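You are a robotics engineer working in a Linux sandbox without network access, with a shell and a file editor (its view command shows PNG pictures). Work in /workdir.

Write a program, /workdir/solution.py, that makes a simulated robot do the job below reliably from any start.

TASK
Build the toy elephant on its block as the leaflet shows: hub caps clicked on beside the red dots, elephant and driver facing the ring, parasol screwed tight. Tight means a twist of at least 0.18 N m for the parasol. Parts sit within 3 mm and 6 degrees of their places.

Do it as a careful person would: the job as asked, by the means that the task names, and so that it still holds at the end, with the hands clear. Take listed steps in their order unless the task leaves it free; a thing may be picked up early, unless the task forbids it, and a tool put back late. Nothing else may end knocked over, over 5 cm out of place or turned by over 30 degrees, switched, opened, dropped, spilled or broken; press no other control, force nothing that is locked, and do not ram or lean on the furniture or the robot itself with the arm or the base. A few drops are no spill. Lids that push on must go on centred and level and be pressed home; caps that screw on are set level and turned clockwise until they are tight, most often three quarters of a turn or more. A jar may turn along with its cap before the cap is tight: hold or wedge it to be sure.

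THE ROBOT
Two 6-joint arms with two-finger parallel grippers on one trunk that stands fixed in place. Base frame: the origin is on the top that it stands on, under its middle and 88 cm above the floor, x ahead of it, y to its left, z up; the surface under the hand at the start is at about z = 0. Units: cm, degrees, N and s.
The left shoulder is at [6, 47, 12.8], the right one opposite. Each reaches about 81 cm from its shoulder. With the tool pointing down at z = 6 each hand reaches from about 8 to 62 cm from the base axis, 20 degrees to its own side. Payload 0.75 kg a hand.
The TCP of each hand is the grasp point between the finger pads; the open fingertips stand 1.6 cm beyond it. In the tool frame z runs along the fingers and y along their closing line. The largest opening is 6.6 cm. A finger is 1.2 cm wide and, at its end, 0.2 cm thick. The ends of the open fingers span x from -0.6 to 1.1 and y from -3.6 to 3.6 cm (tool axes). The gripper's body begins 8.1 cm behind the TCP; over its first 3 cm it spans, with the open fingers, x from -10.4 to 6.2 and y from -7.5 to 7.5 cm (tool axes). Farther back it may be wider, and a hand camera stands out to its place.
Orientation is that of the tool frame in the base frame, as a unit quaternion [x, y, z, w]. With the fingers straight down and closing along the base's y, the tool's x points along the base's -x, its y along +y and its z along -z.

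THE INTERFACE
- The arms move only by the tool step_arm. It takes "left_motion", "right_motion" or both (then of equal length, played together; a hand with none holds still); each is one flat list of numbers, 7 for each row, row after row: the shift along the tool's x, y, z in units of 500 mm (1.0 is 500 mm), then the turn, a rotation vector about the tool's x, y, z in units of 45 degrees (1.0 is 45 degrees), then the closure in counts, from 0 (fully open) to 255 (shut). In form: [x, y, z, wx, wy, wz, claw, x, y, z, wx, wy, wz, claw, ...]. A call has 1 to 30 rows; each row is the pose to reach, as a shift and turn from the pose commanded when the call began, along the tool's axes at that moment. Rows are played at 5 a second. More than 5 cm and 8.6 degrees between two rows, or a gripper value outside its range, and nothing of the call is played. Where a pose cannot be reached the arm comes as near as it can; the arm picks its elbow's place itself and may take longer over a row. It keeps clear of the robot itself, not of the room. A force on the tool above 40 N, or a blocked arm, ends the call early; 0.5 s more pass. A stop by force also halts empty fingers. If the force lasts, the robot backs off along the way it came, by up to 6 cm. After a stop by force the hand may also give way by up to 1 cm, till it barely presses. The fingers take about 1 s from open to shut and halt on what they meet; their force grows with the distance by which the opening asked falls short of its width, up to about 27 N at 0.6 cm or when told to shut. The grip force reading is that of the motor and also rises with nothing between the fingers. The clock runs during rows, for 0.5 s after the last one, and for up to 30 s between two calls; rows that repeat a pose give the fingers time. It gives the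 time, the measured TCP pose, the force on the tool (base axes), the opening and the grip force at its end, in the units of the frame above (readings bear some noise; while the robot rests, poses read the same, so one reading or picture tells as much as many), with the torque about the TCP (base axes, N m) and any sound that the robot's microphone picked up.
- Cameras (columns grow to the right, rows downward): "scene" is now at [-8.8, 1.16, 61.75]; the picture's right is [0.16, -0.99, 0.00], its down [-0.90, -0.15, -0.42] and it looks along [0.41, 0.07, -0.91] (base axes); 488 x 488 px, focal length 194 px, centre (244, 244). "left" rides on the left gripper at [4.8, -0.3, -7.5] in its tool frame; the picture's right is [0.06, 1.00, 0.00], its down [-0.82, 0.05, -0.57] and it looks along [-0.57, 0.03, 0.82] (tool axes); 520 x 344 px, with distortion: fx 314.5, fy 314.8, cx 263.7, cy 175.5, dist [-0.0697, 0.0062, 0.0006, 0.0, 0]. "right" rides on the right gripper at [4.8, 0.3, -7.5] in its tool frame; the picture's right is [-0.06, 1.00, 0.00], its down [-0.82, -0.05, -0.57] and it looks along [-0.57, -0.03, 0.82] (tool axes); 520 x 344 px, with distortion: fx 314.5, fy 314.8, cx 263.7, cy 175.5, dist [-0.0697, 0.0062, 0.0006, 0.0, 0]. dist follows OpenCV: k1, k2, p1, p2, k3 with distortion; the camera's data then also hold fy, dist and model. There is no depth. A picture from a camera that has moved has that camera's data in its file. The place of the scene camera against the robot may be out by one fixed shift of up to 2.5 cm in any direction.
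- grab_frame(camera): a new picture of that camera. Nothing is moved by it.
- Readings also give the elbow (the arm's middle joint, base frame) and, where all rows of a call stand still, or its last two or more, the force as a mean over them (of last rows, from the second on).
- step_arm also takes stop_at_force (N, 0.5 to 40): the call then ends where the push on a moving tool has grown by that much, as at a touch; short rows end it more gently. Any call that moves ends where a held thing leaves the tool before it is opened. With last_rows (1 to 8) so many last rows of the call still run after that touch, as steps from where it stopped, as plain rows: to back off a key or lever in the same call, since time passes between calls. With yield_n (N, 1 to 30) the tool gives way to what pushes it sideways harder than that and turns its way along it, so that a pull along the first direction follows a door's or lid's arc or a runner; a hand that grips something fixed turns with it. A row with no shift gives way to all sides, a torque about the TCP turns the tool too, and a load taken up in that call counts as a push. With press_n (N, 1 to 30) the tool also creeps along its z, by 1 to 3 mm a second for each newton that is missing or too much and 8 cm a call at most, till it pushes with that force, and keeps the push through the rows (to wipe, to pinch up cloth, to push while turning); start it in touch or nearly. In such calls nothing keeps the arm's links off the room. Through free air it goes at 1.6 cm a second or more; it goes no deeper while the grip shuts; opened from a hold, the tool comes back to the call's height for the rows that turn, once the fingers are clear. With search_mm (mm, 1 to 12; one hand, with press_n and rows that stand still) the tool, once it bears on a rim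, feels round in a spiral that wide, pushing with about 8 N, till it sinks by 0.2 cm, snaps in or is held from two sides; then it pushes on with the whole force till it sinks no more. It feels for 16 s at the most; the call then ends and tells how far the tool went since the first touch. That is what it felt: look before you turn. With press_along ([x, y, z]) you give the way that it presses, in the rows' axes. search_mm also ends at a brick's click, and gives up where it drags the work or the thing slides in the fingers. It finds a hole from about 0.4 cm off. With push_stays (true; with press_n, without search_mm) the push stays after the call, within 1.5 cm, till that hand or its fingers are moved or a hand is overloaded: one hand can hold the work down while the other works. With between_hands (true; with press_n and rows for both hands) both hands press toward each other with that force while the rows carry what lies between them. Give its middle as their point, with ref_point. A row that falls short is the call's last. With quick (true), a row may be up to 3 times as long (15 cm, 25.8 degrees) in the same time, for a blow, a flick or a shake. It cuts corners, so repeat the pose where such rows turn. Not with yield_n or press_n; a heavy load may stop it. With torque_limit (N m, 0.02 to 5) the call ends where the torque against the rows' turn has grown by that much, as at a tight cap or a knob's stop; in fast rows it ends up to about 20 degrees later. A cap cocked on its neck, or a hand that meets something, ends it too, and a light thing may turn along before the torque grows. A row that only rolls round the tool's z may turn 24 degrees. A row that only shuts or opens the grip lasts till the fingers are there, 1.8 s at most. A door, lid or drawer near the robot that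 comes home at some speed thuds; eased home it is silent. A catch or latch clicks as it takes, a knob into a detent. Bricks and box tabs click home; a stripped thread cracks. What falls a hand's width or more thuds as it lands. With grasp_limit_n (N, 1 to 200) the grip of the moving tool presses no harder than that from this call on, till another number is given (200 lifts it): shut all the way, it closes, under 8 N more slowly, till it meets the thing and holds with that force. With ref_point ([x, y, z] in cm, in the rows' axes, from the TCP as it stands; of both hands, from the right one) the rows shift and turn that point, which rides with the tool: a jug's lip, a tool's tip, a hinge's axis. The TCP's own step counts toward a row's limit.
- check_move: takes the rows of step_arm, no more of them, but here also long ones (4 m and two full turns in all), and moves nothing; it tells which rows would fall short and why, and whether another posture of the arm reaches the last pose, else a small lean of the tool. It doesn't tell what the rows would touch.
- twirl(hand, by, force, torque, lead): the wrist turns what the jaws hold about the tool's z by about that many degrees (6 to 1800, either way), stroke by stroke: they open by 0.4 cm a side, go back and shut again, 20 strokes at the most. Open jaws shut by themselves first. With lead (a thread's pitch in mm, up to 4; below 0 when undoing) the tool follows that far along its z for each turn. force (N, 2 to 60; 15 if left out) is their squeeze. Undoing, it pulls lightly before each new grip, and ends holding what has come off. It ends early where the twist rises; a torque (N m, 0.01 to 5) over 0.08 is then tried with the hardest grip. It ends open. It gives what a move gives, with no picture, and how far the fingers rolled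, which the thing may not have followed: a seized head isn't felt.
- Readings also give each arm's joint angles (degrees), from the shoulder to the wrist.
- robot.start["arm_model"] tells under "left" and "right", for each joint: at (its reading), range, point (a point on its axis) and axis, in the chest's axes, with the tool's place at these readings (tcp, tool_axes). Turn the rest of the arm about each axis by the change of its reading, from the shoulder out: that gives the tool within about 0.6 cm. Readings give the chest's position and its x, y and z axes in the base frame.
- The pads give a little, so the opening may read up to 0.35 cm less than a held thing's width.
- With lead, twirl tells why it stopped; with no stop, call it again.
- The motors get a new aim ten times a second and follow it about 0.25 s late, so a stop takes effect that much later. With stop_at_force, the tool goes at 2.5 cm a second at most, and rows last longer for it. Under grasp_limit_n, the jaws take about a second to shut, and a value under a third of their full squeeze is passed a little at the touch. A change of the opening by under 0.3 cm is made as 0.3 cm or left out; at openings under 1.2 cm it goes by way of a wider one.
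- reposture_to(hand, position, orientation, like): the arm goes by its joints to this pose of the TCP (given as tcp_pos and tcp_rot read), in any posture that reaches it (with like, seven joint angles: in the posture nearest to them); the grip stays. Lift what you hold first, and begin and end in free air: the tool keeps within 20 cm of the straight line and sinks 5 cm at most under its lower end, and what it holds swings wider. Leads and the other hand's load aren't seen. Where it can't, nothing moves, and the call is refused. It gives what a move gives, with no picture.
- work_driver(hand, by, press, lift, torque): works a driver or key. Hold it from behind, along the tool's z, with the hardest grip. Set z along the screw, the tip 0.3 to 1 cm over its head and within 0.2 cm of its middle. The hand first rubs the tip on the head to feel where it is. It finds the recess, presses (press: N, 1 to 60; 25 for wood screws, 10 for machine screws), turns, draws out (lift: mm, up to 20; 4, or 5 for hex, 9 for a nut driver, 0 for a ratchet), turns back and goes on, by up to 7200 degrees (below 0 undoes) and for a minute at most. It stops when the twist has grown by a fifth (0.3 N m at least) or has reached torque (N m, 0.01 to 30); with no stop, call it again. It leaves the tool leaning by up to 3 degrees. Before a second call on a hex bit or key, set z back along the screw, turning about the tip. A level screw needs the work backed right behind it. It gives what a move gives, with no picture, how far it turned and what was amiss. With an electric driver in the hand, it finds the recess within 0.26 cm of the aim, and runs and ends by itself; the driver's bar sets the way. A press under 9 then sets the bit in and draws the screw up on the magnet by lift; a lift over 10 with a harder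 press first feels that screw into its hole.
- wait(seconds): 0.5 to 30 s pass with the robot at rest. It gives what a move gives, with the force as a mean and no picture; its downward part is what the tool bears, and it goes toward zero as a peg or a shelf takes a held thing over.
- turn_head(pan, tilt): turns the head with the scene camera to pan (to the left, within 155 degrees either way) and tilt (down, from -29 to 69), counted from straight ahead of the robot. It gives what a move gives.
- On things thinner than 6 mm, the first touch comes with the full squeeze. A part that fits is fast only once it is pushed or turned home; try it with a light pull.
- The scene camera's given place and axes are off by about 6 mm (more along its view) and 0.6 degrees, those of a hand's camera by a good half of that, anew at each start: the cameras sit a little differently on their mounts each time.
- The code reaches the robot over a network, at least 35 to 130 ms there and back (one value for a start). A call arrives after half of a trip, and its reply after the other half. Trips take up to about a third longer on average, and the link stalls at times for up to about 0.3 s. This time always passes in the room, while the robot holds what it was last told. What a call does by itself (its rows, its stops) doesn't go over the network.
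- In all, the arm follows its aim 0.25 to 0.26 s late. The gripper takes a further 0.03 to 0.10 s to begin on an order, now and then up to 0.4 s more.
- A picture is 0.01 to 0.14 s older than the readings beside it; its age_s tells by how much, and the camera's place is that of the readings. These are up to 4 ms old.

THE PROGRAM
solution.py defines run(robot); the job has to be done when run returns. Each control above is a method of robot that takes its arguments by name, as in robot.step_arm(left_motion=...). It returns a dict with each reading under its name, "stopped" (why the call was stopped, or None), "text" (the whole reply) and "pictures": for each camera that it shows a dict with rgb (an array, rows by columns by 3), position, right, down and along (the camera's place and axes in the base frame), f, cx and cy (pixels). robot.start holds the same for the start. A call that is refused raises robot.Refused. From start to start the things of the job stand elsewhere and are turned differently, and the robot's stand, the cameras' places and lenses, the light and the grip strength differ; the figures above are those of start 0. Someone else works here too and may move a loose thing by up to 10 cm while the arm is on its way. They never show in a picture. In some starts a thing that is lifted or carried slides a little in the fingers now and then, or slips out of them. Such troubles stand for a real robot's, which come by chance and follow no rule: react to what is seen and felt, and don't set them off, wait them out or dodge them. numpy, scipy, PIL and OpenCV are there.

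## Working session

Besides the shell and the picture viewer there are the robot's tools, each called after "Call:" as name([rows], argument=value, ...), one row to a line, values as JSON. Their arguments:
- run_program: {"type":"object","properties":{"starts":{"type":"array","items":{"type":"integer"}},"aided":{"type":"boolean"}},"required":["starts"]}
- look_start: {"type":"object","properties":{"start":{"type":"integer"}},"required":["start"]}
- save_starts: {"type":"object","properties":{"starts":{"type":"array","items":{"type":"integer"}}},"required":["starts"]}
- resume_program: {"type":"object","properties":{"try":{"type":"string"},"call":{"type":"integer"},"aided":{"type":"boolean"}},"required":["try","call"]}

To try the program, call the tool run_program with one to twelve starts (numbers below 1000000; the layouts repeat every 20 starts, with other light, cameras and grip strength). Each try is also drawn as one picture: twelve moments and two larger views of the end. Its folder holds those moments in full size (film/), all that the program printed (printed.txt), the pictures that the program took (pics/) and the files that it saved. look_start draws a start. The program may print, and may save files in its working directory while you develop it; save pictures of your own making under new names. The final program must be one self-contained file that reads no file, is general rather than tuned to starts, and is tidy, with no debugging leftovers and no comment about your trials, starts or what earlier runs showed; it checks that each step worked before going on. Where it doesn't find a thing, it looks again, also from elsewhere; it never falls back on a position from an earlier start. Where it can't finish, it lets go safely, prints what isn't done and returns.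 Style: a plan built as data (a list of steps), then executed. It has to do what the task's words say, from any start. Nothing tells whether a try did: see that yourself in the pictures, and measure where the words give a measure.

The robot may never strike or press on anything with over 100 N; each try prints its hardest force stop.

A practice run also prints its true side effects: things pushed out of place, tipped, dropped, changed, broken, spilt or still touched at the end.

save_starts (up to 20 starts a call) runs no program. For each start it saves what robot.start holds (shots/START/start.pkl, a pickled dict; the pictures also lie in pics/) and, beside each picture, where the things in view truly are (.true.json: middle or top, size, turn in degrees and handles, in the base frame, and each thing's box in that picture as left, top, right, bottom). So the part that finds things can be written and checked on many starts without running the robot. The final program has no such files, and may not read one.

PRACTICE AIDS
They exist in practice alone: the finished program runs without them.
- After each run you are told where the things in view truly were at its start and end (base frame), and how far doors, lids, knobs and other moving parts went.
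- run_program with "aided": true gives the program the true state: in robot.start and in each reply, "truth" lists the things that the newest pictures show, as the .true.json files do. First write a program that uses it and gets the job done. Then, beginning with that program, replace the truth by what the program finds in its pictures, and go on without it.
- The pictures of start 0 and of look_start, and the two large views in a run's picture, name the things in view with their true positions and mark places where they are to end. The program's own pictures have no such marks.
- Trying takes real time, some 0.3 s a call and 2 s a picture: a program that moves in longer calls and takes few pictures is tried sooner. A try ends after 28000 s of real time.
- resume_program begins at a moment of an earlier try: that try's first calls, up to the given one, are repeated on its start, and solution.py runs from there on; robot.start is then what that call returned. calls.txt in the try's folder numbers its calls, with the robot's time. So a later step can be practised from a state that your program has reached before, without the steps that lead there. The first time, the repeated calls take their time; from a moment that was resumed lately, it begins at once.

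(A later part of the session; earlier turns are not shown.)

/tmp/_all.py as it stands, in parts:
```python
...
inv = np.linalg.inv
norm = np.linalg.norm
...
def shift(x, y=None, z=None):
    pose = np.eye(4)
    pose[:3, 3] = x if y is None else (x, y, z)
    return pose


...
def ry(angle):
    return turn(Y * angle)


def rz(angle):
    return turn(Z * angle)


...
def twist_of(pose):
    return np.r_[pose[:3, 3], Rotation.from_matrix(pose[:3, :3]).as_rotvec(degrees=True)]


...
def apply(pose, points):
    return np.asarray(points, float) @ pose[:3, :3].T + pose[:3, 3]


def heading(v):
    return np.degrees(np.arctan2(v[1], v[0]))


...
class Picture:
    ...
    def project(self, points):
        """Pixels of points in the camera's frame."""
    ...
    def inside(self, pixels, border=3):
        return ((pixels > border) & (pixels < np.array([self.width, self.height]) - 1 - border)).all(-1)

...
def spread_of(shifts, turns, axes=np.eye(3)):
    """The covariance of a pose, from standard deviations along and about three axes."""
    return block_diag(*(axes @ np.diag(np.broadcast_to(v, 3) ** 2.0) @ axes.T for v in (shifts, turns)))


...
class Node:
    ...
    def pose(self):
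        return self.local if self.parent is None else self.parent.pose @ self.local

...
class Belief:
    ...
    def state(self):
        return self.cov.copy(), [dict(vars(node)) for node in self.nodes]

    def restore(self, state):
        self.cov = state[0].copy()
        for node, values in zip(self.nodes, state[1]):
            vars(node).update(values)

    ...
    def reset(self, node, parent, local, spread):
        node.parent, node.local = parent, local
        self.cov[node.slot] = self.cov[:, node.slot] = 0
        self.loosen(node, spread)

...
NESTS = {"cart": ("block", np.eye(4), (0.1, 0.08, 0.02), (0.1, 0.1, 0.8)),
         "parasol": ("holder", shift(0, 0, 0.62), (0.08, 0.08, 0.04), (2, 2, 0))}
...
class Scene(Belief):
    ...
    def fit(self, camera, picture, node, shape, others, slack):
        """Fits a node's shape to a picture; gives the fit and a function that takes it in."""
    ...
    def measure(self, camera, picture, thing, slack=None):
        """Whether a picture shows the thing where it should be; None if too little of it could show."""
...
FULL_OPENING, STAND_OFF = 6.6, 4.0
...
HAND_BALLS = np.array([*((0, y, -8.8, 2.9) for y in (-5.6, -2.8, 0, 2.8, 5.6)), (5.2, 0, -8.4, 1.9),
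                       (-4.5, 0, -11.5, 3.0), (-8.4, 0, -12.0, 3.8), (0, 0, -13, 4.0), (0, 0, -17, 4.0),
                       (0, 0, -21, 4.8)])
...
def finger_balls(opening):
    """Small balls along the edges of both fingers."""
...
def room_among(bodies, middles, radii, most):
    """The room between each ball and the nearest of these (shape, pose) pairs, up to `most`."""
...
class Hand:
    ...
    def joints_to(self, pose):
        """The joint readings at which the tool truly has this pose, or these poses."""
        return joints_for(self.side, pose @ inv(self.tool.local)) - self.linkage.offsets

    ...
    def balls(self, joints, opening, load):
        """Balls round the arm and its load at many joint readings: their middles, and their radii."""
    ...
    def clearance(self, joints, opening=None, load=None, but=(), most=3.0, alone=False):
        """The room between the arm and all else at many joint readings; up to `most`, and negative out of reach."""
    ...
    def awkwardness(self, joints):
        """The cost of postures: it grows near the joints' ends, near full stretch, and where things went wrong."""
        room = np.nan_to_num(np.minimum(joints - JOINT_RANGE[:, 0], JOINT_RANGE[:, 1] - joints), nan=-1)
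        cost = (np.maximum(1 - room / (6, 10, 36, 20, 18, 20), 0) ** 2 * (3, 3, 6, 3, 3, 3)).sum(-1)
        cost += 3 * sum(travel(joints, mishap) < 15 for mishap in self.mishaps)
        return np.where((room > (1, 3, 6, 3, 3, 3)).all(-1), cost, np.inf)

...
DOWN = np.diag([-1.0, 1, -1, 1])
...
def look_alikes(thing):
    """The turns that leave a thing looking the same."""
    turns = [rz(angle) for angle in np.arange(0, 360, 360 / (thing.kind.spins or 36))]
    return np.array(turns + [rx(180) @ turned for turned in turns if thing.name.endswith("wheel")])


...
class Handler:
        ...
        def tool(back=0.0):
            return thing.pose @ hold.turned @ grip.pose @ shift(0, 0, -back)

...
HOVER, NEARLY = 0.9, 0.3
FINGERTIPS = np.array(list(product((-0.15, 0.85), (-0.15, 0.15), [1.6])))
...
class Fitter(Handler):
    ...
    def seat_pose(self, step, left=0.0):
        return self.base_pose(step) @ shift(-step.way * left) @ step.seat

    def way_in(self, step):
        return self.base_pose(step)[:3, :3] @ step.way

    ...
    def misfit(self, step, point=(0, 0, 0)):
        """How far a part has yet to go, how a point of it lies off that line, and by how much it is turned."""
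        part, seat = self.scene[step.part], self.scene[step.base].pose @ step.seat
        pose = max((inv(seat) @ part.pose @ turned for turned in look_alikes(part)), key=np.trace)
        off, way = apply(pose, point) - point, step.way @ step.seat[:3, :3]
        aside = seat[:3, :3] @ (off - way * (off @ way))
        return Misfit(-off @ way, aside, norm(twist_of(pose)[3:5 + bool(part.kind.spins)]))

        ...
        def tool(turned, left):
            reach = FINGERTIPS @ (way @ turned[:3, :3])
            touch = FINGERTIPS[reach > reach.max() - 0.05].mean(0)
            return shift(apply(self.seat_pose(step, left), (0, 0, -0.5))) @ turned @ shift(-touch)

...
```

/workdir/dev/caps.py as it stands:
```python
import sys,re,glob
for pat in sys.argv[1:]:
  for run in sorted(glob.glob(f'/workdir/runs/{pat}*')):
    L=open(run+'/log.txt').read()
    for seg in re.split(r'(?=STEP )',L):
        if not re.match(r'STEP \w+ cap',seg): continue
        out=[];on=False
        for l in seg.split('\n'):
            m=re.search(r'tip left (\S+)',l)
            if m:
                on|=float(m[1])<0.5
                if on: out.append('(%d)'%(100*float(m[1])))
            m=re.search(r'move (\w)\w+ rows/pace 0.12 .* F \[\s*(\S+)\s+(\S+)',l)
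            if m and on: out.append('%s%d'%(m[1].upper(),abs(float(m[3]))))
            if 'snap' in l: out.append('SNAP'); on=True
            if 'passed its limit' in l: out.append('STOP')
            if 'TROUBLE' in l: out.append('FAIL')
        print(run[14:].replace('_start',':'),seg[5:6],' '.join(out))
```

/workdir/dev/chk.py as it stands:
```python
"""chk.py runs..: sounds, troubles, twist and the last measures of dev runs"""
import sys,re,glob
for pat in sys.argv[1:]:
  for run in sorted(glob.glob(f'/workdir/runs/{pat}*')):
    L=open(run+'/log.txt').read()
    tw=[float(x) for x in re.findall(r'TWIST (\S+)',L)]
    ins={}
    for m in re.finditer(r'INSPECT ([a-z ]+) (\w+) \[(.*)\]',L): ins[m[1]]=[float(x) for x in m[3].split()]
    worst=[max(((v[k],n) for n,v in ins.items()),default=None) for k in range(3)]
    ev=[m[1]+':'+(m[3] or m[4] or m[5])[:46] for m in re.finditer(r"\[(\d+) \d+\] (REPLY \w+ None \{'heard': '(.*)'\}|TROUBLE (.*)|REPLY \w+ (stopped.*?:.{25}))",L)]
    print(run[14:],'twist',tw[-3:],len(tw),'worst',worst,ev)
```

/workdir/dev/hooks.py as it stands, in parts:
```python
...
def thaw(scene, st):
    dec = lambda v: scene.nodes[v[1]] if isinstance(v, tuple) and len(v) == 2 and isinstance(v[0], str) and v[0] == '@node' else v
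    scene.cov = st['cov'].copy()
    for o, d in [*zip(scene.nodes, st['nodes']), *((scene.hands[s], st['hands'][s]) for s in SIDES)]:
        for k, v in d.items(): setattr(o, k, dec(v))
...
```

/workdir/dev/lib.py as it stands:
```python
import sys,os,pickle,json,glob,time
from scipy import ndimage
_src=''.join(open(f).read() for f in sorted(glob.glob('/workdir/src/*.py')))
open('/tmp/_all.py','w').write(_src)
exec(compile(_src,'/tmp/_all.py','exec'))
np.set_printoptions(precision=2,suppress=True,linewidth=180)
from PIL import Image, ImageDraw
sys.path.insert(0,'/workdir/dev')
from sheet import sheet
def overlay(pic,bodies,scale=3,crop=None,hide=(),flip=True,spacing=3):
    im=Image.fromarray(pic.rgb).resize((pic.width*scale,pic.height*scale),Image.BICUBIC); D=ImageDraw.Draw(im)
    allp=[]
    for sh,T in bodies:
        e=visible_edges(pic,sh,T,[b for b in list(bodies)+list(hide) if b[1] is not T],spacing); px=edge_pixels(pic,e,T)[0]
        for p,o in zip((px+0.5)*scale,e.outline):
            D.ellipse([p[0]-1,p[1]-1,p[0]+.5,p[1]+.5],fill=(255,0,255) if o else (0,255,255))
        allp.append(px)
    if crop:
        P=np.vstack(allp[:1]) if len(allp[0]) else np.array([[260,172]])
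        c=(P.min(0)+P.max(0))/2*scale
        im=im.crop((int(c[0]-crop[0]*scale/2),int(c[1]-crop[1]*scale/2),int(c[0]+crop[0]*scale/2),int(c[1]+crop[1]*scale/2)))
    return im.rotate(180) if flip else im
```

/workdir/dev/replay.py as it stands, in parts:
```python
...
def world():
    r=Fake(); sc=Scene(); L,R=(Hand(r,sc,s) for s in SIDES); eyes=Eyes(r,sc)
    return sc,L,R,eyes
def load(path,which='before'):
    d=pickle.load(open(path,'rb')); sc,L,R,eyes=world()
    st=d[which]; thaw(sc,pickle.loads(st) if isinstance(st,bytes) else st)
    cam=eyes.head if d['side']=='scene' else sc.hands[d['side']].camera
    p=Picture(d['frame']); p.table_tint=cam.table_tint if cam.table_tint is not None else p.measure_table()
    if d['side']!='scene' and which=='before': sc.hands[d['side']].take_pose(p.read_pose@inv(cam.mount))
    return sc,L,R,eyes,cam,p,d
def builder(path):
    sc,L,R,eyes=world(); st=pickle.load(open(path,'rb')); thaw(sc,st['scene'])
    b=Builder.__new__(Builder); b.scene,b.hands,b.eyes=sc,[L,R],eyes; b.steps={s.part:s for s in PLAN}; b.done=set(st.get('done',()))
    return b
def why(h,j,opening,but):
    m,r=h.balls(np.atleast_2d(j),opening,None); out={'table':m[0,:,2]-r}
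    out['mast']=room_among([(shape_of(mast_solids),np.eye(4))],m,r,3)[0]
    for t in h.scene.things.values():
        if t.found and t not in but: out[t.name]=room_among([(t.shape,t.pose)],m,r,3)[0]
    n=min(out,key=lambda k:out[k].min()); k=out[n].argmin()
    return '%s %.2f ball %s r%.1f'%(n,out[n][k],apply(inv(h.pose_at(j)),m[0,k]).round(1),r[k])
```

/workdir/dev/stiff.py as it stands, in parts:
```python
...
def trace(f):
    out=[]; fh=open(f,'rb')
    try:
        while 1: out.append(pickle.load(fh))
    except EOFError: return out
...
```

View /workdir/runs/053_start109/film.png

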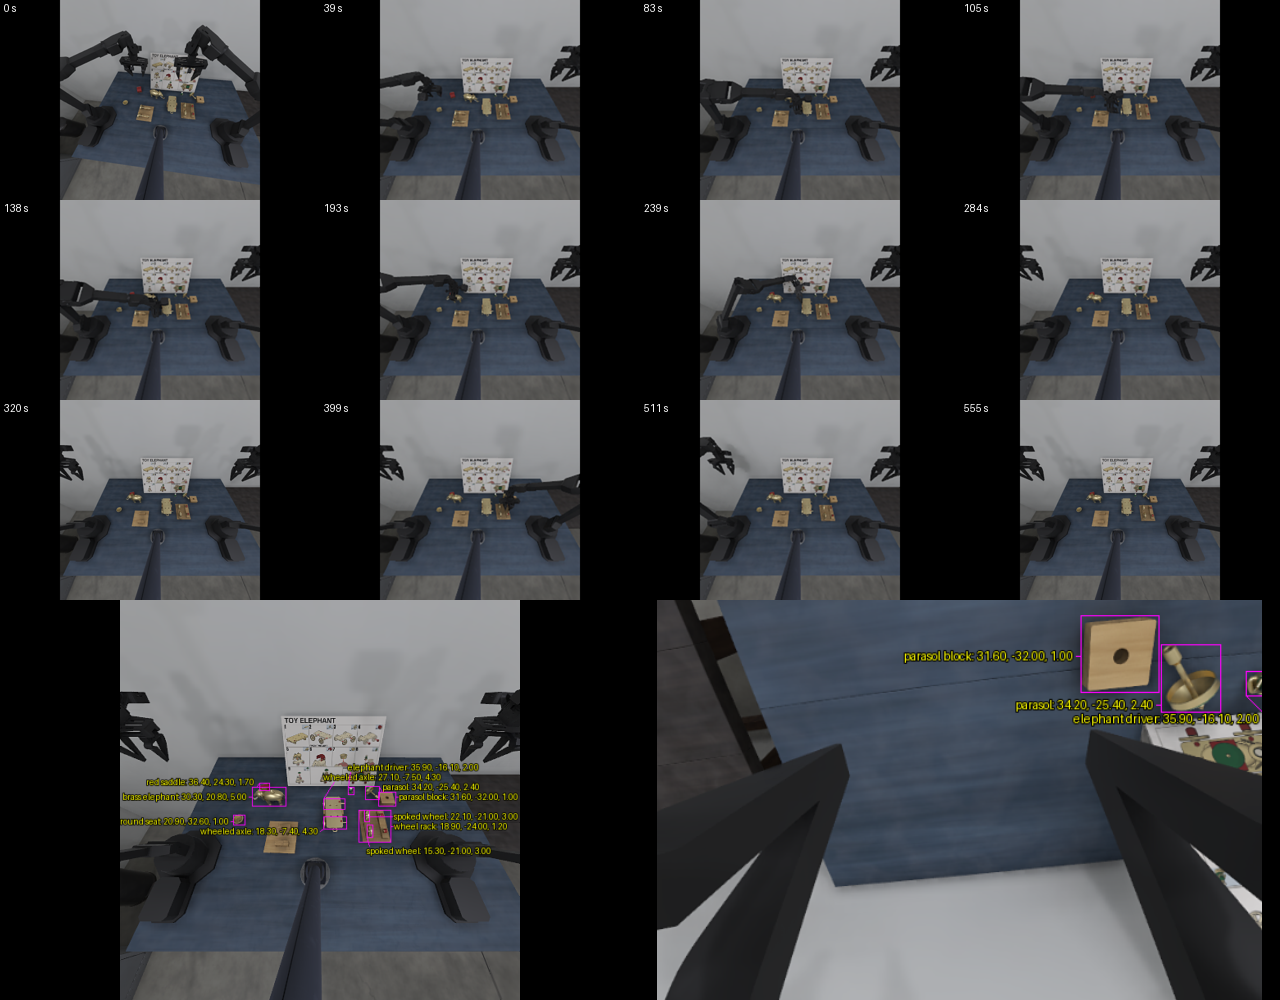

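```bash
cd /workdir; cat dev/lg.sh; awk -F'[][ ]' '$2>=270 && $2<=306' runs/053_start108/log.txt | grep -v ' look ' | cut -c1-150; echo; awk -F'[][ ]' '$2>=285 && $2<=312' runs/053_start114/log.txt | grep -v ' look ' | cut -c1-150
```

```text
#!/bin/bash
# lg.sh run from to : the log, with the look lines cut to the parts that matter
awk -v a=${2:-0} -v b=${3:-99999} '{n=substr($1,2)+0; if (substr($1,1,1)=="[" && n>=a && n<=b) print}' /workdir/runs/$1/log.txt | python3 -c "
import sys,re
keep=sys.argv[1].split(',') if len(sys.argv)>1 and sys.argv[1] else None
for l in sys.stdin:
    l=re.sub(r' +',' ',l.rstrip()).replace('[ ','[').replace('rows/pace ','').replace('right','R').replace('left','L').replace('front_','f').replace('rear_','r')
    if ' look ' in l:
        w=l.split(); l=' '.join(w[:4]+[x for x in w[4:-2] if not x.endswith('?') and (x.endswith('!') or keep is None or any(k in x for k in keep))])
    print(l[:210])
" "$4"
[270 539]     tip left 0.77 aside [ 0.07  0.   -0.11] rot [5.11 0.08 0.93]
[271 542] move right rows/pace 0.12 err [ 0.01 -0.36 -0.08] at [28.08 -2.64  5.28] F [ -7.4 -20.8   3. ] op 1.50
[272 542]     tip left 0.72 aside [ 0.09  0.   -0.19] rot [1.74 0.46 0.04]
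[273 544] move right rows/pace 0.12 err [-0.16 -0.33 -0.26] at [28.07 -2.57  5.29] F [ -8.6 -21.6   2. ] op 1.50
[274 544]     tip left 0.74 aside [ 0.08  0.   -0.17] rot [0.99 0.84 0.32]
[275 546] move right rows/pace 0.12 err [-0.05 -0.31 -0.35] at [28.07 -2.5   5.37] F [ -7.8 -20.5   0.4] op 1.50
[276 546]     tip left 0.69 aside [ 0.06  0.   -0.09] rot [0.18 0.97 0.16]
[277 548] move right rows/pace 0.12 err [ 0.07 -0.11 -0.25] at [27.98 -2.29  5.46] F [ -3.9 -15.   -1.3] op 1.50
[278 548]     tip left 0.49 aside [0.01 0.   0.  ] rot [0.48 0.31 0.23]
[279 550] move right rows/pace 0.12 err [-0.02 -0.34 -0.03] at [28.   -1.99  5.42] F [ -7.5 -23.    2.8] op 1.50
[280 550]     tip left 0.19 aside [ 0.04  0.   -0.04] rot [-0.04  0.24 -0.3 ]
[281 552] move left rows/pace 0.12 err [ 0.05  0.04 -0.11] at [28.16  8.64  5.12] F [10.   4.2 -6.9] op 0.00
[282 554] move right rows/pace 0.12 err [-0.04 -0.07 -0.01] at [27.99 -1.96  5.44] F [ -3.6 -16.3  -2.5] op 1.50
[283 554]     tip left 0.16 aside [ 0.04  0.   -0.  ] rot [ 0.05  0.17 -0.14]
[284 556] move left rows/pace 0.12 err [-0.04  0.04 -0.06] at [28.06  8.63  5.18] F [ 8.   8.5 -5. ] op 0.00
[285 557] move right rows/pace 0.12 err [-0.04 -0.07 -0.  ] at [28.   -1.94  5.44] F [ -5.6 -23.9   5.3] op 1.50
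[286 557]     tip left 0.16 aside [ 0.05  0.   -0.  ] rot [0.24 0.36 0.13]
[287 559] move left rows/pace 0.12 err [-0.1   0.02 -0.04] at [28.    8.62  5.21] F [ 1.9 21.1 -5.8] op 0.00
[288 560] REPLY step_arm stopped in row 5 (right hand): the force on the tool passed its limit at 40 N (the readings are from after the stop); the com
[290 562] move right rows/pace 0.12 err [-0.05 -0.08 -0.02] at [27.97 -1.92  5.43] F [2.1 9.2 2.4] op 1.50
[291 562]     tip left 0.20 aside [ 0.02  0.   -0.01] rot [0.19 0.51 0.05]
[292 564] move left rows/pace 0.12 err [-0.11 -0.02  0.06] at [28.01  8.63  5.31] F [ 5.  15.7 -3.8] op 0.00
[293 565] REPLY step_arm stopped in row 4 (right hand): the force on the tool passed its limit at 40 N (the readings are from after the stop); the com
[295 566] move right rows/pace 0.12 err [-0.06 -0.07 -0.01] at [27.94 -1.92  5.43] F [-0.7 -4.1 -2.9] op 1.50
[296 566]     tip left 0.23 aside [-0.01 -0.   -0.01] rot [0.25 0.38 0.12]
[297 568] move left rows/pace 0.12 err [-0.08 -0.07  0.11] at [28.07  8.6   5.35] F [ 7.1 18.3 -0.5] op 0.00
[298 570] REPLY step_arm stopped in row 5 (right hand): the force on the tool passed its limit at 40 N (the readings are from after the stop); the com
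[300 571] move right rows/pace 0.12 err [-0.08 -0.06  0.02] at [27.93 -1.87  5.44] F [-0.1 -0.9 -1.6] op 1.50
[301 571]     tip left 0.22 aside [0.   0.   0.01] rot [0.29 0.55 0.41]
[302 573] move left rows/pace 0.12 err [0.02 0.02 0.03] at [28.19  8.72  5.26] F [-2.   6.1  4.1] op 0.00
[303 576] move right rows/pace 0.15 err [-0.01  0.04  0.04] at [27.94 -2.94  5.49] F [ 0.  -3.5 -1.9] op 1.50
[304 576]     tip left 1.32 aside [0.03 0.   0.08] rot [0.68 0.61 0.68]
[305 578] move right rows/pace 0.2 err [0.02 0.05 0.  ] at [28.05 -3.38  5.49] F [-0.2 -0.8 -2.6] op 1.50
[305 578] TROUBLE the front cap does not click on
[305 578] STATE 6
[306 581] move left rows/pace 0.25 err [ 0.03 -0.05 -0.01] at [28.24 11.73  7.78] F [ 1.9 -0.3 -0.5] op 0.00

[285 538] grip left 0.00 -> 0.0 19.7
[286 540] move left rows/pace 0.3 err [-0.05  0.01 -0.08] at [42.58  4.72  5.12] F [ 0.5 -1.2 -1.1] op 0.00
[287 542] move left rows/pace 0.12 err [ 0.23  0.22 -0.29] at [42.87  3.98  4.91] F [-8.8 10.6  2.5] op 0.00
[288 544] move left rows/pace 0.15 err [-0.13 -0.06 -0.01] at [42.5   4.31  5.19] F [-0.4 -1.2 -1.6] op 0.00
[289 546] move left rows/pace 0.12 err [-0.11  0.   -0.19] at [42.53  3.98  5.01] F [-15.   15.2   1.3] op 0.00
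[290 546]     tip left 1.82 aside [0.06 0.   1.44] rot [-1.22  0.12 -1.41]
[291 548] move right rows/pace 0.3 err [-0.08 -0.07 -0.25] at [41.49 -8.46  4.93] F [-1.7 -1.  -2.3] op 1.50
[292 550] move right rows/pace 0.3 err [0.02 0.08 0.06] at [41.59 -8.33  5.23] F [ 3.   4.  -2.8] op 1.50
[293 550]     tip left 1.52 aside [0.06 0.   0.06] rot [-0.07 -0.03  0.28]
[294 553] move right rows/pace 0.15 err [0.07 0.   0.01] at [41.65 -7.91  5.19] F [ 1.1  1.7 -1.2] op 1.50
[295 553]     tip left 1.10 aside [ 0.09 -0.    0.01] rot [-0.17 -0.23  0.13]
[296 555] move right rows/pace 0.12 err [ 0.35 -0.6  -0.18] at [41.93 -7.62  5.  ] F [ -6.9 -16.6   4. ] op 1.50
[297 555]     tip left 0.86 aside [ 0.14  0.   -0.02] rot [11.82 -0.23 13.18]
[298 562] REPLY step_arm stopped in row 30 (right hand): the force on the tool passed its limit at 40 N (the readings are from after the stop); the co
[300 564] move right rows/pace 0.12 err [ 0.27 -1.12  0.  ] at [41.81 -7.75  5.16] F [ 0.3  0.9 -0.1] op 1.50
[301 564]     tip left 1.43 aside [ 0.16 -0.    0.06] rot [-0.7   0.74  2.45]
[302 566] REPLY step_arm stopped in row 7 (right hand): the force on the tool passed its limit at 40 N (the readings are from after the stop); the com
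[304 568] move right rows/pace 0.12 err [ 0.37 -1.36  0.32] at [41.77 -7.99  5.27] F [ 0.1  0.7 -0.9] op 1.50
[305 568]     tip left 1.73 aside [ 0.09 -0.    0.15] rot [-2.38  0.45  0.76]
[306 570] REPLY step_arm stopped in row 6 (right hand): the force on the tool passed its limit at 40 N (the readings are from after the stop); the com
[308 571] move right rows/pace 0.12 err [ 0.07 -1.46  0.32] at [41.68 -8.06  5.26] F [ 0.8  0.4 -1.7] op 1.50
[309 571]     tip left 1.84 aside [0.03 0.   0.16] rot [-3.27  0.47  0.6 ]
[310 574] REPLY step_arm stopped in row 7 (right hand): the force on the tool passed its limit at 40 N (the readings are from after the stop); the com
[312 575] move right rows/pace 0.12 err [-0.06 -1.47  0.18] at [41.66 -8.06  5.29] F [ 0.3  0.1 -2. ] op 1.50
```

```bash
cd /workdir; cat > dev/slidein.py <<'E'
"""slidein.py run from to: how the held part sits in the fingers at each look, and the fingers' reach beyond its mouth"""
exec(open('/workdir/dev/replay.py').read())
run,a,z=sys.argv[1],int(sys.argv[2]),int(sys.argv[3])
sc,L,R,eyes=world()
for n in range(a,z+1):
    f=f'/workdir/runs/{run}/looks/{n}.pkl'
    if not os.path.exists(f): continue
    d=pickle.load(open(f,'rb')); thaw(sc,d['after'])
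    for h in (L,R):
        if h.held and d['side']==h.side:
            p=h.held; fb=finger_balls(round(h.opening,1)); q=apply(inv(p.local),fb[:,:3])
            allb=np.vstack([HAND_BALLS,fb]); w=apply(h.tool.pose,allb[:,:3])
            rooms={t.name:room_among([(t.shape,t.pose)],w,allb[:,3],3).min() for t in sc.things.values() if t.found and t is not p}
            k=sorted(rooms,key=rooms.get)[:2]
            print(n,p.name,'pad in part',apply(inv(p.local),(0.35,0,1.33)).round(2),'axis in tool',p.local[:3,2].round(2),'lowest finger z %.2f'%(q[:,2]-fb[:,3]).min(),[(x,round(rooms[x],2)) for x in k])
E
python3 dev/slidein.py 053_start108 240 391 | cut -c1-200; python3 dev/slidein.py 053_start114 280 314 | cut -c1-200
```

```text
245 front cap pad in part [-0.08  0.    0.76] axis in tool [ 0.93  0.   -0.36] lowest finger z 0.02 [('leaflet', np.float64(3.0)), ('block', np.float64(3.0))]
247 front cap pad in part [-0.1  -0.    0.72] axis in tool [ 0.93  0.   -0.36] lowest finger z 0.02 [('front axle', np.float64(1.59)), ('front wheel', np.float64(2.15))]
258 front cap pad in part [-0.11 -0.    0.7 ] axis in tool [ 0.93  0.   -0.37] lowest finger z 0.02 [('front axle', np.float64(1.51)), ('front wheel', np.float64(2.03))]
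261 front cap pad in part [-0.12 -0.01  0.69] axis in tool [ 0.93  0.   -0.37] lowest finger z 0.03 [('front axle', np.float64(0.9)), ('front wheel', np.float64(1.72))]
266 front cap pad in part [-0.13 -0.01  0.68] axis in tool [ 0.93  0.   -0.37] lowest finger z 0.03 [('front axle', np.float64(0.61)), ('front wheel', np.float64(1.23))]
268 front cap pad in part [-0.18 -0.01  0.65] axis in tool [ 0.97 -0.01 -0.24] lowest finger z -0.97 [('front axle', np.float64(0.56)), ('front wheel', np.float64(0.85))]
270 front cap pad in part [-0.17  0.01  0.66] axis in tool [ 0.99 -0.   -0.14] lowest finger z -1.70 [('front axle', np.float64(0.55)), ('front wheel', np.float64(0.67))]
272 front cap pad in part [-0.15  0.    0.67] axis in tool [ 1.  -0.  -0.1] lowest finger z -2.01 [('front wheel', np.float64(0.37)), ('front axle', np.float64(0.53))]
274 front cap pad in part [-0.14  0.    0.67] axis in tool [ 1.   -0.   -0.07] lowest finger z -2.22 [('front wheel', np.float64(0.3)), ('front axle', np.float64(0.54))]
276 front cap pad in part [-0.13 -0.    0.68] axis in tool [ 1.   -0.   -0.05] lowest finger z -2.34 [('front wheel', np.float64(0.18)), ('front axle', np.float64(0.53))]
278 front cap pad in part [-0.13 -0.    0.68] axis in tool [ 1.   -0.   -0.04] lowest finger z -2.42 [('front wheel', np.float64(0.04)), ('front axle', np.float64(0.53))]
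280 front cap pad in part [-0.13 -0.    0.68] axis in tool [ 1.   -0.   -0.03] lowest finger z -2.49 [('front wheel', np.float64(-0.04)), ('front axle', np.float64(0.5))]
283 front cap pad in part [-0.14 -0.    0.68] axis in tool [ 1.   -0.   -0.02] lowest finger z -2.54 [('front wheel', np.float64(-0.06)), ('front axle', np.float64(0.48))]
286 front cap pad in part [-0.14 -0.    0.68] axis in tool [ 1.   -0.   -0.01] lowest finger z -2.58 [('front wheel', np.float64(-0.05)), ('front axle', np.float64(0.47))]
291 front cap pad in part [-0.13 -0.    0.67] axis in tool [ 1.   -0.   -0.01] lowest finger z -2.61 [('front wheel', np.float64(-0.04)), ('front axle', np.float64(0.51))]
296 front cap pad in part [-0.13 -0.    0.65] axis in tool [ 1.   -0.01 -0.01] lowest finger z -2.64 [('front wheel', np.float64(-0.02)), ('front axle', np.float64(0.51))]
301 front cap pad in part [-0.14 -0.    0.65] axis in tool [ 1.   -0.01 -0.01] lowest finger z -2.65 [('front wheel', np.float64(-0.03)), ('front axle', np.float64(0.51))]
304 front cap pad in part [-0.15 -0.    0.64] axis in tool [ 1.   -0.01 -0.01] lowest finger z -2.65 [('front axle', np.float64(0.69)), ('front wheel', np.float64(0.72))]
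310 front cap pad in part [-0.15 -0.    0.64] axis in tool [ 1.   -0.01 -0.01] lowest finger z -2.65 [('elephant', np.float64(1.62)), ('leaflet', np.float64(3.0))]
334 front cap pad in part [-0.04 -0.    0.93] axis in tool [ 1.   -0.01  0.  ] lowest finger z -2.46 [('elephant', np.float64(1.56)), ('leaflet', np.float64(3.0))]
337 front cap pad in part [ 0.03 -0.01  0.92] axis in tool [ 1.   -0.01 -0.01] lowest finger z -2.38 [('elephant', np.float64(1.64)), ('front wheel', np.float64(2.66))]
355 front cap pad in part [ 0.   -0.    0.74] axis in tool [ 0.86  0.   -0.51] lowest finger z 0.17 [('elephant', np.float64(2.83)), ('leaflet', np.float64(3.0))]
357 front cap pad in part [-0.01 -0.01  0.72] axis in tool [ 0.86 -0.   -0.52] lowest finger z 0.15 [('front axle', np.float64(1.65)), ('front wheel', np.float64(2.03))]
369 front cap pad in part [ 0.   -0.    0.74] axis in tool [ 0.86  0.   -0.51] lowest finger z 0.17 [('front axle', np.float64(1.61)), ('front wheel', np.float64(2.07))]
371 front cap pad in part [-0.   -0.01  0.73] axis in tool [ 0.86 -0.   -0.51] lowest finger z 0.17 [('front axle', np.float64(1.12)), ('front wheel', np.float64(1.92))]
376 front cap pad in part [-0.01 -0.01  0.73] axis in tool [ 0.86 -0.   -0.51] lowest finger z 0.16 [('front axle', np.float64(0.66)), ('front wheel', np.float64(1.3))]
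378 front cap pad in part [-0.01 -0.01  0.72] axis in tool [ 0.86 -0.   -0.51] lowest finger z 0.15 [('front axle', np.float64(0.42)), ('front wheel', np.float64(1.08))]
380 front cap pad in part [-0.01 -0.01  0.71] axis in tool [ 0.86 -0.   -0.51] lowest finger z 0.14 [('front axle', np.float64(0.53)), ('front wheel', np.float64(0.65))]
382 front cap pad in part [-0.01 -0.01  0.7 ] axis in tool [ 0.86 -0.   -0.51] lowest finger z 0.13 [('front axle', np.float64(0.46)), ('front wheel', np.float64(0.51))]
385 front cap pad in part [-0.02 -0.01  0.7 ] axis in tool [ 0.86 -0.   -0.51] lowest finger z 0.13 [('front axle', np.float64(0.46)), ('front wheel', np.float64(0.51))]
388 front cap pad in part [-0.02 -0.01  0.7 ] axis in tool [ 0.86 -0.   -0.51] lowest finger z 0.13 [('front axle', np.float64(0.48)), ('front wheel', np.float64(0.5))]
391 front cap pad in part [-0.02 -0.01  0.68] axis in tool [ 0.86 -0.   -0.51] lowest finger z 0.11 [('front wheel', np.float64(0.37)), ('front axle', np.float64(0.51))]
280 rear cap pad in part [0.11 0.01 0.62] axis in tool [ 0.92  0.01 -0.38] lowest finger z 0.02 [('rear axle', np.float64(1.18)), ('rear wheel', np.float64(1.86))]
290 rear cap pad in part [0.1  0.   0.61] axis in tool [ 0.92  0.01 -0.38] lowest finger z 0.03 [('rear axle', np.float64(1.27)), ('rear wheel', np.float64(1.93))]
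293 rear cap pad in part [0.11 0.   0.61] axis in tool [ 0.92  0.01 -0.38] lowest finger z 0.03 [('rear axle', np.float64(0.86)), ('rear wheel', np.float64(1.59))]
295 rear cap pad in part [ 0.1  -0.    0.61] axis in tool [ 0.92  0.   -0.38] lowest finger z 0.03 [('rear axle', np.float64(0.59)), ('rear wheel', np.float64(1.17))]
297 rear cap pad in part [0.06 0.01 0.58] axis in tool [ 1.    0.   -0.06] lowest finger z -2.34 [('rear axle', np.float64(0.5)), ('rear wheel', np.float64(0.88))]
301 rear cap pad in part [0.05 0.01 0.58] axis in tool [ 1.   -0.   -0.02] lowest finger z -2.66 [('front wheel', np.float64(-0.22)), ('front cap', np.float64(-0.05))]
305 rear cap pad in part [0.05 0.01 0.58] axis in tool [ 1.   -0.01 -0.  ] lowest finger z -2.76 [('front wheel', np.float64(-0.42)), ('front cap', np.float64(-0.04))]
309 rear cap pad in part [0.05 0.01 0.58] axis in tool [ 1.   -0.01  0.  ] lowest finger z -2.80 [('front wheel', np.float64(-0.43)), ('front cap', np.float64(0.01))]
313 rear cap pad in part [0.05 0.01 0.58] axis in tool [ 1.   -0.01  0.01] lowest finger z -2.84 [('front wheel', np.float64(-0.47)), ('front cap', np.float64(0.02))]
```

```bash
cd /workdir; bash dev/lg.sh 053_start109 24 44 axle,cart | cut -c1-150;  bash dev/lg.sh 053_start112 268 300 axle,cap | grep -v headfit | cut -c1-150
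```

```text
[24 62] move L 0.75 err [-0.09 -0.01 -0.18] at [17.94 6.29 6.64] F [-0.2 -0.4 -3.3] op 4.67
[25 62] look L faxle:0.67/520 cart:0.70/242
[25 62] tip L 9.26 aside [-0.01 0. 1.31] rot [0.14 0.43 -0.15]
[26 64] move L 0.3 err [0. 0.03 -0.14] at [18. 6.25 5.19] F [0.8 -0.1 -3.1] op 4.67
[27 64] look L cart:0.71/301 faxle:0.69/522
[27 64] tip L 9.23 aside [-0.02 -0. -0.14] rot [0.15 0.11 -0.15]
[28 67] move L 0.15 err [-0.06 0.01 -0.13] at [17.94 5.73 5.19] F [-0.8 -0.8 -2.3] op 4.67
[29 69] move L 0.15 err [-0.04 -0. -0.06] at [17.96 5.72 5.25] F [-1.7 1.8 -4. ] op 4.67
[30 71] move L 0.15 err [-0.01 -0.01 0.01] at [17.99 5.71 5.32] F [-0.8 3. -3.3] op 4.67
[31 71] look L cart:0.70/302 faxle:0.69/522
[31 71] tip L 8.70 aside [0.01 0. 0.03] rot [-0.07 0.08 -0.14]
[32 73] move L 0.12 err [-0. 0.02 -0.01] at [18. 4.84 5.3 ] F [-4.2 12. -1.5] op 4.67
[33 73] look L cart:0.71/300 faxle:0.70/516
[33 73] tip L 7.79 aside [-0.01 -0. -0.04] rot [0.19 0.23 0.31]
[34 77] move L 0.12 err [-0.07 0.15 -0.09] at [17.97 0.8 5.23] F [-7. 18.3 1.8] op 4.67
[35 77] look L cart:0.67/334 faxle:0.67/483
[35 77] tip L 3.97 aside [-0.09 -0. -0.09] rot [0.01 0.16 -1.88]
[36 81] REPLY step_arm stopped in row 15 (L hand): the force on the tool passed its limit at 40 N (the readings are from after the stop); the commande
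[38 82] move L 0.12 err [-0.01 0.93 -0. ] at [17.88 -2.33 5.35] F [-1.3 5.9 -3.3] op 4.67
[39 82] look L cart:0.66/282 faxle:0.63/471
[39 82] tip L 0.91 aside [0.07 0. -0.17] rot [1.02 0.69 0.4 ]
[41 86] grip L 5.87 -> 5.89 0.0
[42 88] move L 0.25 err [0.03 -0.06 0.18] at [18.46 -1.1 9.27] F [1.1 -3.5 -1. ] op 5.89
[43 88] look L cart:0.70/275 faxle:0.63/330
[43 88] tip L 0.91 aside [0.05 0. 0.04] rot [-0.81 0.73 0.31]
[43 88] INSPECT front axle True [0.91 0.08 0.85]
[43 88] TROUBLE the front axle does not sit in its place
[43 88] STATE 1
[44 92] grip L 6.60 -> 6.58 0.0
[268 525] move R 0.2 err [-0.06 0.05 0.15] at [21.34 -25.23 4.49] F [-1.4 -2.9 1.4] op 6.56
[269 525] look R rcap:0.63/128 faxle:0.74/25 cart:0.38/37! fcap:0.56/64
[270 527] move R 0.2 err [-0.08 0.01 -0.01] at [21.32 -25.27 4.33] F [-0.4 -1.5 -1.7] op 6.56
[271 529] grip R 0.00 -> 1.5 30.1
[272 532] move R 0.25 err [-0.05 -0.04 -0.11] at [21.24 -25.23 8.25] F [3.2 1.4 -1.2] op 1.50
[273 532] look R rcap:0.61/114
[274 536] move R 0.75 err [0.02 -0.04 -0.04] at [36.97 -13.41 6.93] F [-3.7 -5. -3.8] op 1.50
[275 536] look R raxle:0.77/79 rcap:0.62/113
[275 536] tip L 1.73 aside [-0.03 0. 1.47] rot [-0.41 0.28 -0.16]
[275 536] TROUBLE the L hand cannot get behind the rear axle
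[275 536] STATE 6
[275 536] PUT rear cap [18.66 -5.62 0.8 ] [1. 0. 0.]
[276 543] move R 0.75 err [-0.12 0.2 0.1 ] at [18.26 -5.85 5.17] F [1. 6.4 0.3] op 1.50
[277 543] look R faxle:0.64/105 rcap:0.64/116
[278 546] move R 0.3 err [-0.05 -0.02 -0.11] at [18.3 -6.09 2.57] F [0.7 4.1 -0.8] op 1.50
[279 547] move R 0.1 err [0.06 0.08 0.19] at [18.41 -5.99 2.12] F [-0.9 -0.9 9.8] op 1.50
[281 550] grip R 2.30 -> 2.3 0.0
[282 553] move R 0.25 err [0.08 -0.07 -0.07] at [18.24 -7. 5.95] F [1.1 1.8 -2. ] op 2.30
[283 553] look R faxle:0.66/135 rcap:0.70/94
[284 555] grip R 6.60 -> 6.6 0.0
[285 560] move R 1.0 err [-0.18 -0.16 0.02] at [27.99 -47.56 30.32] F [-0.5 -1.8 -1.8] op 6.60
[286 560] STEP rear cap
[286 560] PICK rear cap R cost 3.1 lean 80 z [0.09 0.25 -0.96]
[287 566] move R 1.0 err [-0.2 0.01 -0.18] at [17.73 -7.04 5.82] F [0.6 0.7 -0.4] op 6.60
[288 566] look R faxle:0.65/138 rcap:0.71/95
[289 569] move R 0.3 err [0.04 0.11 -0. ] at [18.11 -6.45 4.27] F [1.1 -0.2 -2.8] op 6.60
[290 569] look R faxle:0.68/111 rcap:0.71/108
[291 571] grip R 2.80 -> 2.78 0.2
[292 573] move R 0.2 err [0. -0.01 0.06] at [18.28 -6.02 2.2 ] F [-0.4 -4.1 -1.2] op 2.78
[293 573] look R rcap:0.68/129 faxle:0.62/75
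[294 576] move R 0.2 err [-0.14 -0. -0.07] at [18.14 -5.99 2.05] F [0. 0. -1.1] op 2.78
[295 578] move R 0.2 err [0.07 0.03 0.05] at [18.35 -5.95 2.18] F [0.5 0.6 -1.3] op 2.78
[296 579] grip R 0.00 -> 1.5 29.5
[297 582] move R 0.25 err [0.06 0.14 -0.06] at [18.41 -5.78 6.12] F [2.6 4. -1.7] op 1.50
[298 582] look R faxle:0.63/107 rcap:0.66/112
[299 588] move R 0.75 err [0.1 0.04 0.01] at [37.73 -13.4 7.15] F [1.3 1. -2.6] op 1.50
[300 588] look R raxle:0.79/70 rcap:0.61/113 fcap:0.66/102
[300 588] tip L 1.77 aside [0.13 0.01 1.52] rot [0.01 -0.06 0.1 ]
```

```bash
cd /workdir; cat > /tmp/t5.py <<'E'
exec(open('/workdir/dev/replay.py').read())
def go(run,n,axle):
    b=builder(f'/workdir/runs/{run}/states/3.pkl'); sc=b.scene
    thaw(sc,pickle.load(open(f'/workdir/runs/{run}/looks/{n}.pkl','rb'))['after'])
    self=b; hand=b.hands[0]; step=b.steps[axle]
    axle, way = self.scene[step.part], self.way_in(step)
    grid = np.array(list(product(range(-40, 41, 20), range(30, 71, 10), range(-90, 91, 45))))
    turns = [rz(heading(way) + aside) @ ry(-lean) @ DOWN @ rz(spin) for aside, lean, spin in grid]
    def tool(turned, left):
        reach = FINGERTIPS @ (way @ turned[:3, :3])
        touch = FINGERTIPS[reach > reach.max() - 0.05].mean(0)
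        return shift(apply(self.seat_pose(step, left), (0, 0, -0.5))) @ turned @ shift(-touch)
    joints = hand.joints_to(np.array([[tool(turned, left) for turned in turns] for left in (0, 0.6, 4)]))
    R=np.array([hand.clearance(joints[0], 0, but=list(self.scene.things.values()), most=4) - 2,
                       2.5 * hand.clearance(joints[0], 0, but=[axle], alone=True),
                       2.5 * hand.clearance(joints[1], 0, alone=True),
                       hand.clearance(joints[2], FULL_OPENING, most=1.5)])
    aw=hand.awkwardness(joints).max(0); room=np.where(aw<np.inf,R.min(0),-9)
    print(run,n,'feasible',(aw<np.inf).sum(), sc['rest'].pose[:3,3].round(1), sc['cart'].pose[:3,3].round(1))
    for k in np.argsort(-room)[:6]: print(grid[k],R[:,k].round(2),aw[k].round(1),why(hand,joints[1,k],0,[]))
go('053_start112',275,'rear axle'); go('053_start112',300,'rear axle')
E
python3 /tmp/t5.py
```

```text
053_start112 275 feasible 109 [19.7  7.   0. ] [32.8 -7.   5.6]
[-40  30 -45] [0.01 2.5  1.44 0.65] 0.0 rear axle 0.58 ball [-0.3 -0.3  1.2] r0.0
[40 60 90] [-0.24  2.55  1.45  0.02] 0.6 rear axle 0.58 ball [-0.2  0.1  1.6] r0.0
[-40  50  90] [ 1.82 -0.14 -0.35 -0.41] 1.1 elephant -0.14 ball [ -8.4   0.  -12. ] r3.8
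[ 20  40 -90] [-0.5   2.54  1.45 -0.38] 0.5 rear axle 0.58 ball [ 0.9 -0.2  1.6] r0.0
[ 40  60 -45] [ 0.09  1.97  1.49 -0.59] 1.5 rear axle 0.59 ball [ 0.9 -0.2  1.6] r0.0
[40 70 45] [-0.62  0.12 -0.39  0.04] 1.5 rest -0.15 ball [ 0.  -5.6 -8.8] r2.9
053_start112 300 feasible 109 [19.7  7.   0. ] [32.8 -7.   5.6]
[40 60 45] [1.32 2.54 1.44 1.17] 0.7 rear axle 0.57 ball [-0.1 -0.1  1.6] r0.0
[40 40 45] [0.22 2.37 1.42 1.5 ] 1.2 rear axle 0.57 ball [-0.1 -0.1  1.6] r0.0
[ 40  40 -45] [1.05 2.15 1.38 0.09] 1.1 rear axle 0.55 ball [ 0.8 -0.2  1.6] r0.0
[ 0 40 45] [ 0.97  2.55  1.44 -0.13] 0.0 rear axle 0.58 ball [-0.2  0.1  1.6] r0.0
[40 60 90] [-0.23  2.55  1.44  0.04] 0.6 rear axle 0.58 ball [-0.1  0.1  1.6] r0.0
[ 40  40 -90] [-0.24  2.54  1.44  1.43] 1.3 rear axle 0.57 ball [ 0.8 -0.2  1.6] r0.0
```

```bash
cd /workdir; cat > /tmp/t6.py <<'E'
exec(open('/workdir/dev/replay.py').read())
b=builder('/workdir/runs/053_start109/states/8.pkl'); L=b.hands[0]; print('leaflet',b.scene['leaflet'].pose[:3,3].round(1))
f=open('/workdir/runs/053_start109/trace.pkl','rb')
while True:
    try: d=pickle.load(f)
    except EOFError: break
    if not d['done'] and d['side']=='left' and d['call']>100:
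        m,r=L.balls(d['q'][None],6.6,None); k=(m[0,:,0]+r).argmax(); print(d['call'],'max x %.1f'%(m[0,k,0]+r[k]),m[0,k].round(1),r[k],'max y %.1f'%(m[0,:,1]+r).max(),d['q'].round(0))
E
python3 /tmp/t6.py; python3 dev/show.py 053_start109 161,153 2>&1 | tail -1
```

```text
leaflet [48.5 -7.  -0. ]
164 max x 60.4 [56.6 54.1 30.9] 3.8 max y 64.2 [ 11.  20.  66.   5. 108.  23.]
167 max x 60.4 [56.6 54.3 31. ] 3.8 max y 64.9 [ 11.  21.  65.   6. 109.  28.]
170 max x 60.4 [56.6 54.3 31.1] 3.8 max y 64.8 [ 11.  21.  64.   6. 111.  27.]
173 max x 60.4 [56.6 54.1 31.1] 3.8 max y 64.4 [ 11.  21.  64.   4. 111.  25.]
176 max x 60.5 [56.7 53.9 31.1] 3.8 max y 63.8 [ 11.  21.  64.   3. 112.  21.]
179 max x 60.4 [56.6 54.2 31.1] 3.8 max y 64.9 [ 12.  22.  63.   5. 113.  29.]
246 max x 60.4 [56.6 53.9 30.8] 3.8 max y 63.9 [ 10.  20.  67.   5. 108.  21.]
249 max x 60.4 [56.6 54.1 30.8] 3.8 max y 64.6 [ 11.  20.  66.   7. 108.  27.]
252 max x 60.4 [56.6 54.  30.9] 3.8 max y 64.3 [ 11.  21.  65.   6. 110.  25.]
255 max x 60.5 [56.7 53.9 31. ] 3.8 max y 63.9 [ 10.  21.  65.   5. 111.  22.]
258 max x 60.5 [56.7 53.7 31. ] 3.8 max y 63.5 [ 10.  21.  65.   4. 112.  21.]
261 max x 60.4 [56.6 54.1 30.9] 3.8 max y 64.9 [ 12.  22.  64.   6. 111.  30.]
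FileNotFoundError: [Errno 2] No such file or directory: '/workdir/runs/053_start109/looks/153.pkl'
```

```bash
cd /workdir; cat > /tmp/t7.py <<'E'
exec(open('/workdir/dev/replay.py').read())
import collections
res=collections.defaultdict(list); t0=time.time()
for run in sorted(glob.glob('/workdir/runs/053_*')+glob.glob('/workdir/runs/048_*')):
    n=0
    fs=[f for f in sorted(glob.glob(run+'/looks/*.pkl')) if f.split('/')[-1][:-4].isdigit()]
    fs=sorted(fs,key=lambda f:int(f.split('/')[-1][:-4]))[:110]
    for f in fs[::3]:
        sc,L,R,eyes,cam,p,d=load(f,'after')
        if sc.hands[d['side']].held: continue
        for name,nest in NESTS.items():
            if name=='cart': continue
            th,fx=sc[name],sc[nest[0]]
            if not fx.found or not th.found: continue
            filled=th.parent is fx
            if not filled and norm(th.middle-apply(fx.pose@nest[1],th.shape.middle))<8: continue
            m=apply(inv(cam.pose)@fx.pose@nest[1],th.shape.middle)
            if not (5<m[2]<30 and p.inside(p.project(m),30)): continue
            st=sc.state(); old=(th.parent,th.local.copy())
            sc.reset(th,fx,nest[1],4*spread_of(*nest[2:]))
            sc.measure(cam,p,th,spread_of(0.4,5))
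            if th.fit.points>40: res[name.split()[-1],filled].append(th.fit.share)
            sc.reset(th,old[0],old[1],spread_of(.01,.1)); sc.restore(st)
    if time.time()-t0>400: break
for k in sorted(res): print(k,len(res[k]),np.percentile(res[k],[0,5,25,50,75,95,100]).round(2))
E
python3 /tmp/t7.py
```

```text
('axle', False) 31 [0.06 0.06 0.11 0.15 0.19 0.49 0.63]
('axle', True) 83 [0.28 0.35 0.54 0.59 0.64 0.75 0.85]
('cap', False) 5 [0.14 0.15 0.16 0.17 0.19 0.22 0.23]
('cap', True) 66 [0.56 0.6  0.63 0.65 0.68 0.72 0.75]
('parasol', False) 10 [0.08 0.13 0.19 0.27 0.3  0.31 0.32]
('parasol', True) 4 [0.58 0.58 0.59 0.6  0.64 0.72 0.73]
('wheel', False) 77 [0.08 0.09 0.16 0.21 0.29 0.43 0.54]
('wheel', True) 66 [0.26 0.34 0.55 0.6  0.63 0.69 0.7 ]
```

```bash
cd /workdir; cat > /tmp/t8.py <<'E'
exec(open('/workdir/dev/replay.py').read())
import collections
t0=time.time(); b=builder('/workdir/runs/053_start109/states/3.pkl'); sc=b.scene
for run in sorted(glob.glob('/workdir/runs/053_*')+glob.glob('/workdir/runs/048_*')):
    fs=[f for f in sorted(glob.glob(run+'/looks/*.pkl')) if f.split('/')[-1][:-4].isdigit()]
    fs=sorted(fs,key=lambda f:int(f.split('/')[-1][:-4])); res=collections.defaultdict(list)
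    for f in fs:
        d=pickle.load(open(f,'rb')); thaw(sc,d['after'])
        for h in b.hands:
            if h.held and h.held.name in b.steps and d['side']==h.side:
                st=b.steps[h.held.name]; p=h.held
                if not sc[st.base].found: continue
                m=b.misfit(st)
                if m.left<st.travel+1.2 and norm(m.aside)<0.6:
                    seat=b.seat_pose(st,NEARLY); t=min(look_alikes(p),key=lambda t:norm(twist_of(inv(seat@t)@p.pose)[3:]))
                    j=h.joints_to(seat@t@inv(p.local))
                    res[p.name].append((round(h.clearance(j,alone=True,most=1)[0],2),int(f.split('/')[-1][:-4])))
    print(run[-12:],' '.join('%s %.2f@%d'%(n.replace('front ','f').replace('rear ','r')[:4],*min(v)) for n,v in res.items() if min(v)[0]<0.15),flush=True)
E
python3 /tmp/t8.py
```

```text
048_start100 faxl 0.12@58 sadd 0.13@467
048_start101 faxl 0.09@36 fcap -0.04@221 rcap -0.03@280
048_start102 
048_start103 
048_start104 
048_start105 raxl 0.12@98
048_start106 fcap -0.02@255
048_start107 fcap -0.03@231 rcap -0.04@403
053_start108 fcap -0.05@276 rcap -0.02@454
053_start109 faxl -0.00@35
053_start110 
053_start111 faxl 0.14@38 fwhe 0.12@123
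053_start112 
053_start113 faxl 0.02@47
053_start114 fcap 0.07@256 rcap -1.72@325
053_start115 
```

```bash
cd /workdir; python3 dev/chk.py 031 034 037 048 | grep -E "force on" | sed -e 's/twist.*\] \[/[/' -e 's/stopped in row [0-9]* (\(.\)[a-z]* hand): the force on t[he ]*/F\1/g' | cut -c1-420; python3 dev/caps.py 053 | cut -c1-200
```

```text
031_start45 ['238:Fr', '244:the front cap does not click on', '324:snap', '385:snap', '619:the driver does not go in', '725:the driver does not go in']
031_start49 ['49:no hand finds a way to move the elephant', '52:no hand finds a way to move the elephant', '56:no hand finds a way to move the elephant', '60:no hand finds a way to move the elephant', '239:snap', '269:Fl', '271:the left hand met something', '274:pop', '306:the left hand does not get to its goal', '343:Fl', '345:the left hand met something', '383:Fl', '385:the left hand met something', '423:Fl', '425:
031_start57 ['159:Fl', '161:the left hand met something', '199:Fl', '201:the rear axle does not go home', '222:stopped in row 7 (right hand): the held thing ', '224:the rear wheel has left the fingers', '243:stopped in row 10 (right hand): the held thing', '245:the rear wheel has left the fingers', '260:the left hand met something']
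037_start39 ['258:snap', '317:snap', '318:Fr']
048_start107 ['236:Fr', '246:the front cap does not click on', '325:snap', '405:Fr', '415:the rear cap does not click on', '497:snap']
053:108 f (49) R23 (19) L4 R16 (16) L8 R23 (16) L21 STOP R9 (20) L15 STOP R4 (23) L18 STOP R0 (22) L6 (132) FAIL
053:108 f (37) L1 R5 (38) L3 R18 (37) L13 SNAP R25 (26) (30) (27) (8)
053:108 r (30) L2 R7 (31) L14 R28 (22) L26 R29 (22) SNAP L27 (9) (16) (9)
053:110 f (28) L1 R5 (27) L25 R1 (27) L12 SNAP R26 (18) (16) (16)
053:110 r (37) R20 (33) L18 R1 (33) L20 R7 (33) L14 SNAP R1 (22) (17) (18)
053:111 f (37) R16 (28) L0 R4 (33) L11 R4 (30) L8 SNAP R12 (19) (20) (18)
053:111 r (44) R20 (22) L0 R6 (21) L8 R6 (19) L30 SNAP R4 (10) (10) (6)
053:112 f (37) R16 (22) L2 R16 (21) L4 R19 (22) SNAP L14 (28) (16)
053:112 r FAIL
053:112 r (39) R14 (21) L20 R14 (20) L10 R22 (19) L27 SNAP R6 (9) (17) (8)
053:113 f (38) R19 (17) L12 R1 (19) L18 SNAP R12 (10) (20) (15)
053:113 r (20) L21 R7 (21) L14 R23 (20) L18 SNAP R22 (9) (13) (8) (8)
053:114 f (18) R13 (19) L23 R4 (19) L17 R22 (18) L15 R21 (15) L32 SNAP R6 (21) (25) (17)
053:114 r STOP STOP STOP STOP STOP STOP STOP STOP FAIL
053:114 r (36) R18 (30) L24 R8 (31) L3 R16 (32) SNAP L24 (27) (21)
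053:115 f (30) R20 (30) L0 R3 (32) L8 R10 (33) L14 SNAP R14 (33) (28) (24)
053:115 r (33) L2 R3 (32) L9 R20 (28) L14 SNAP R27 (20) (18) (16)
```

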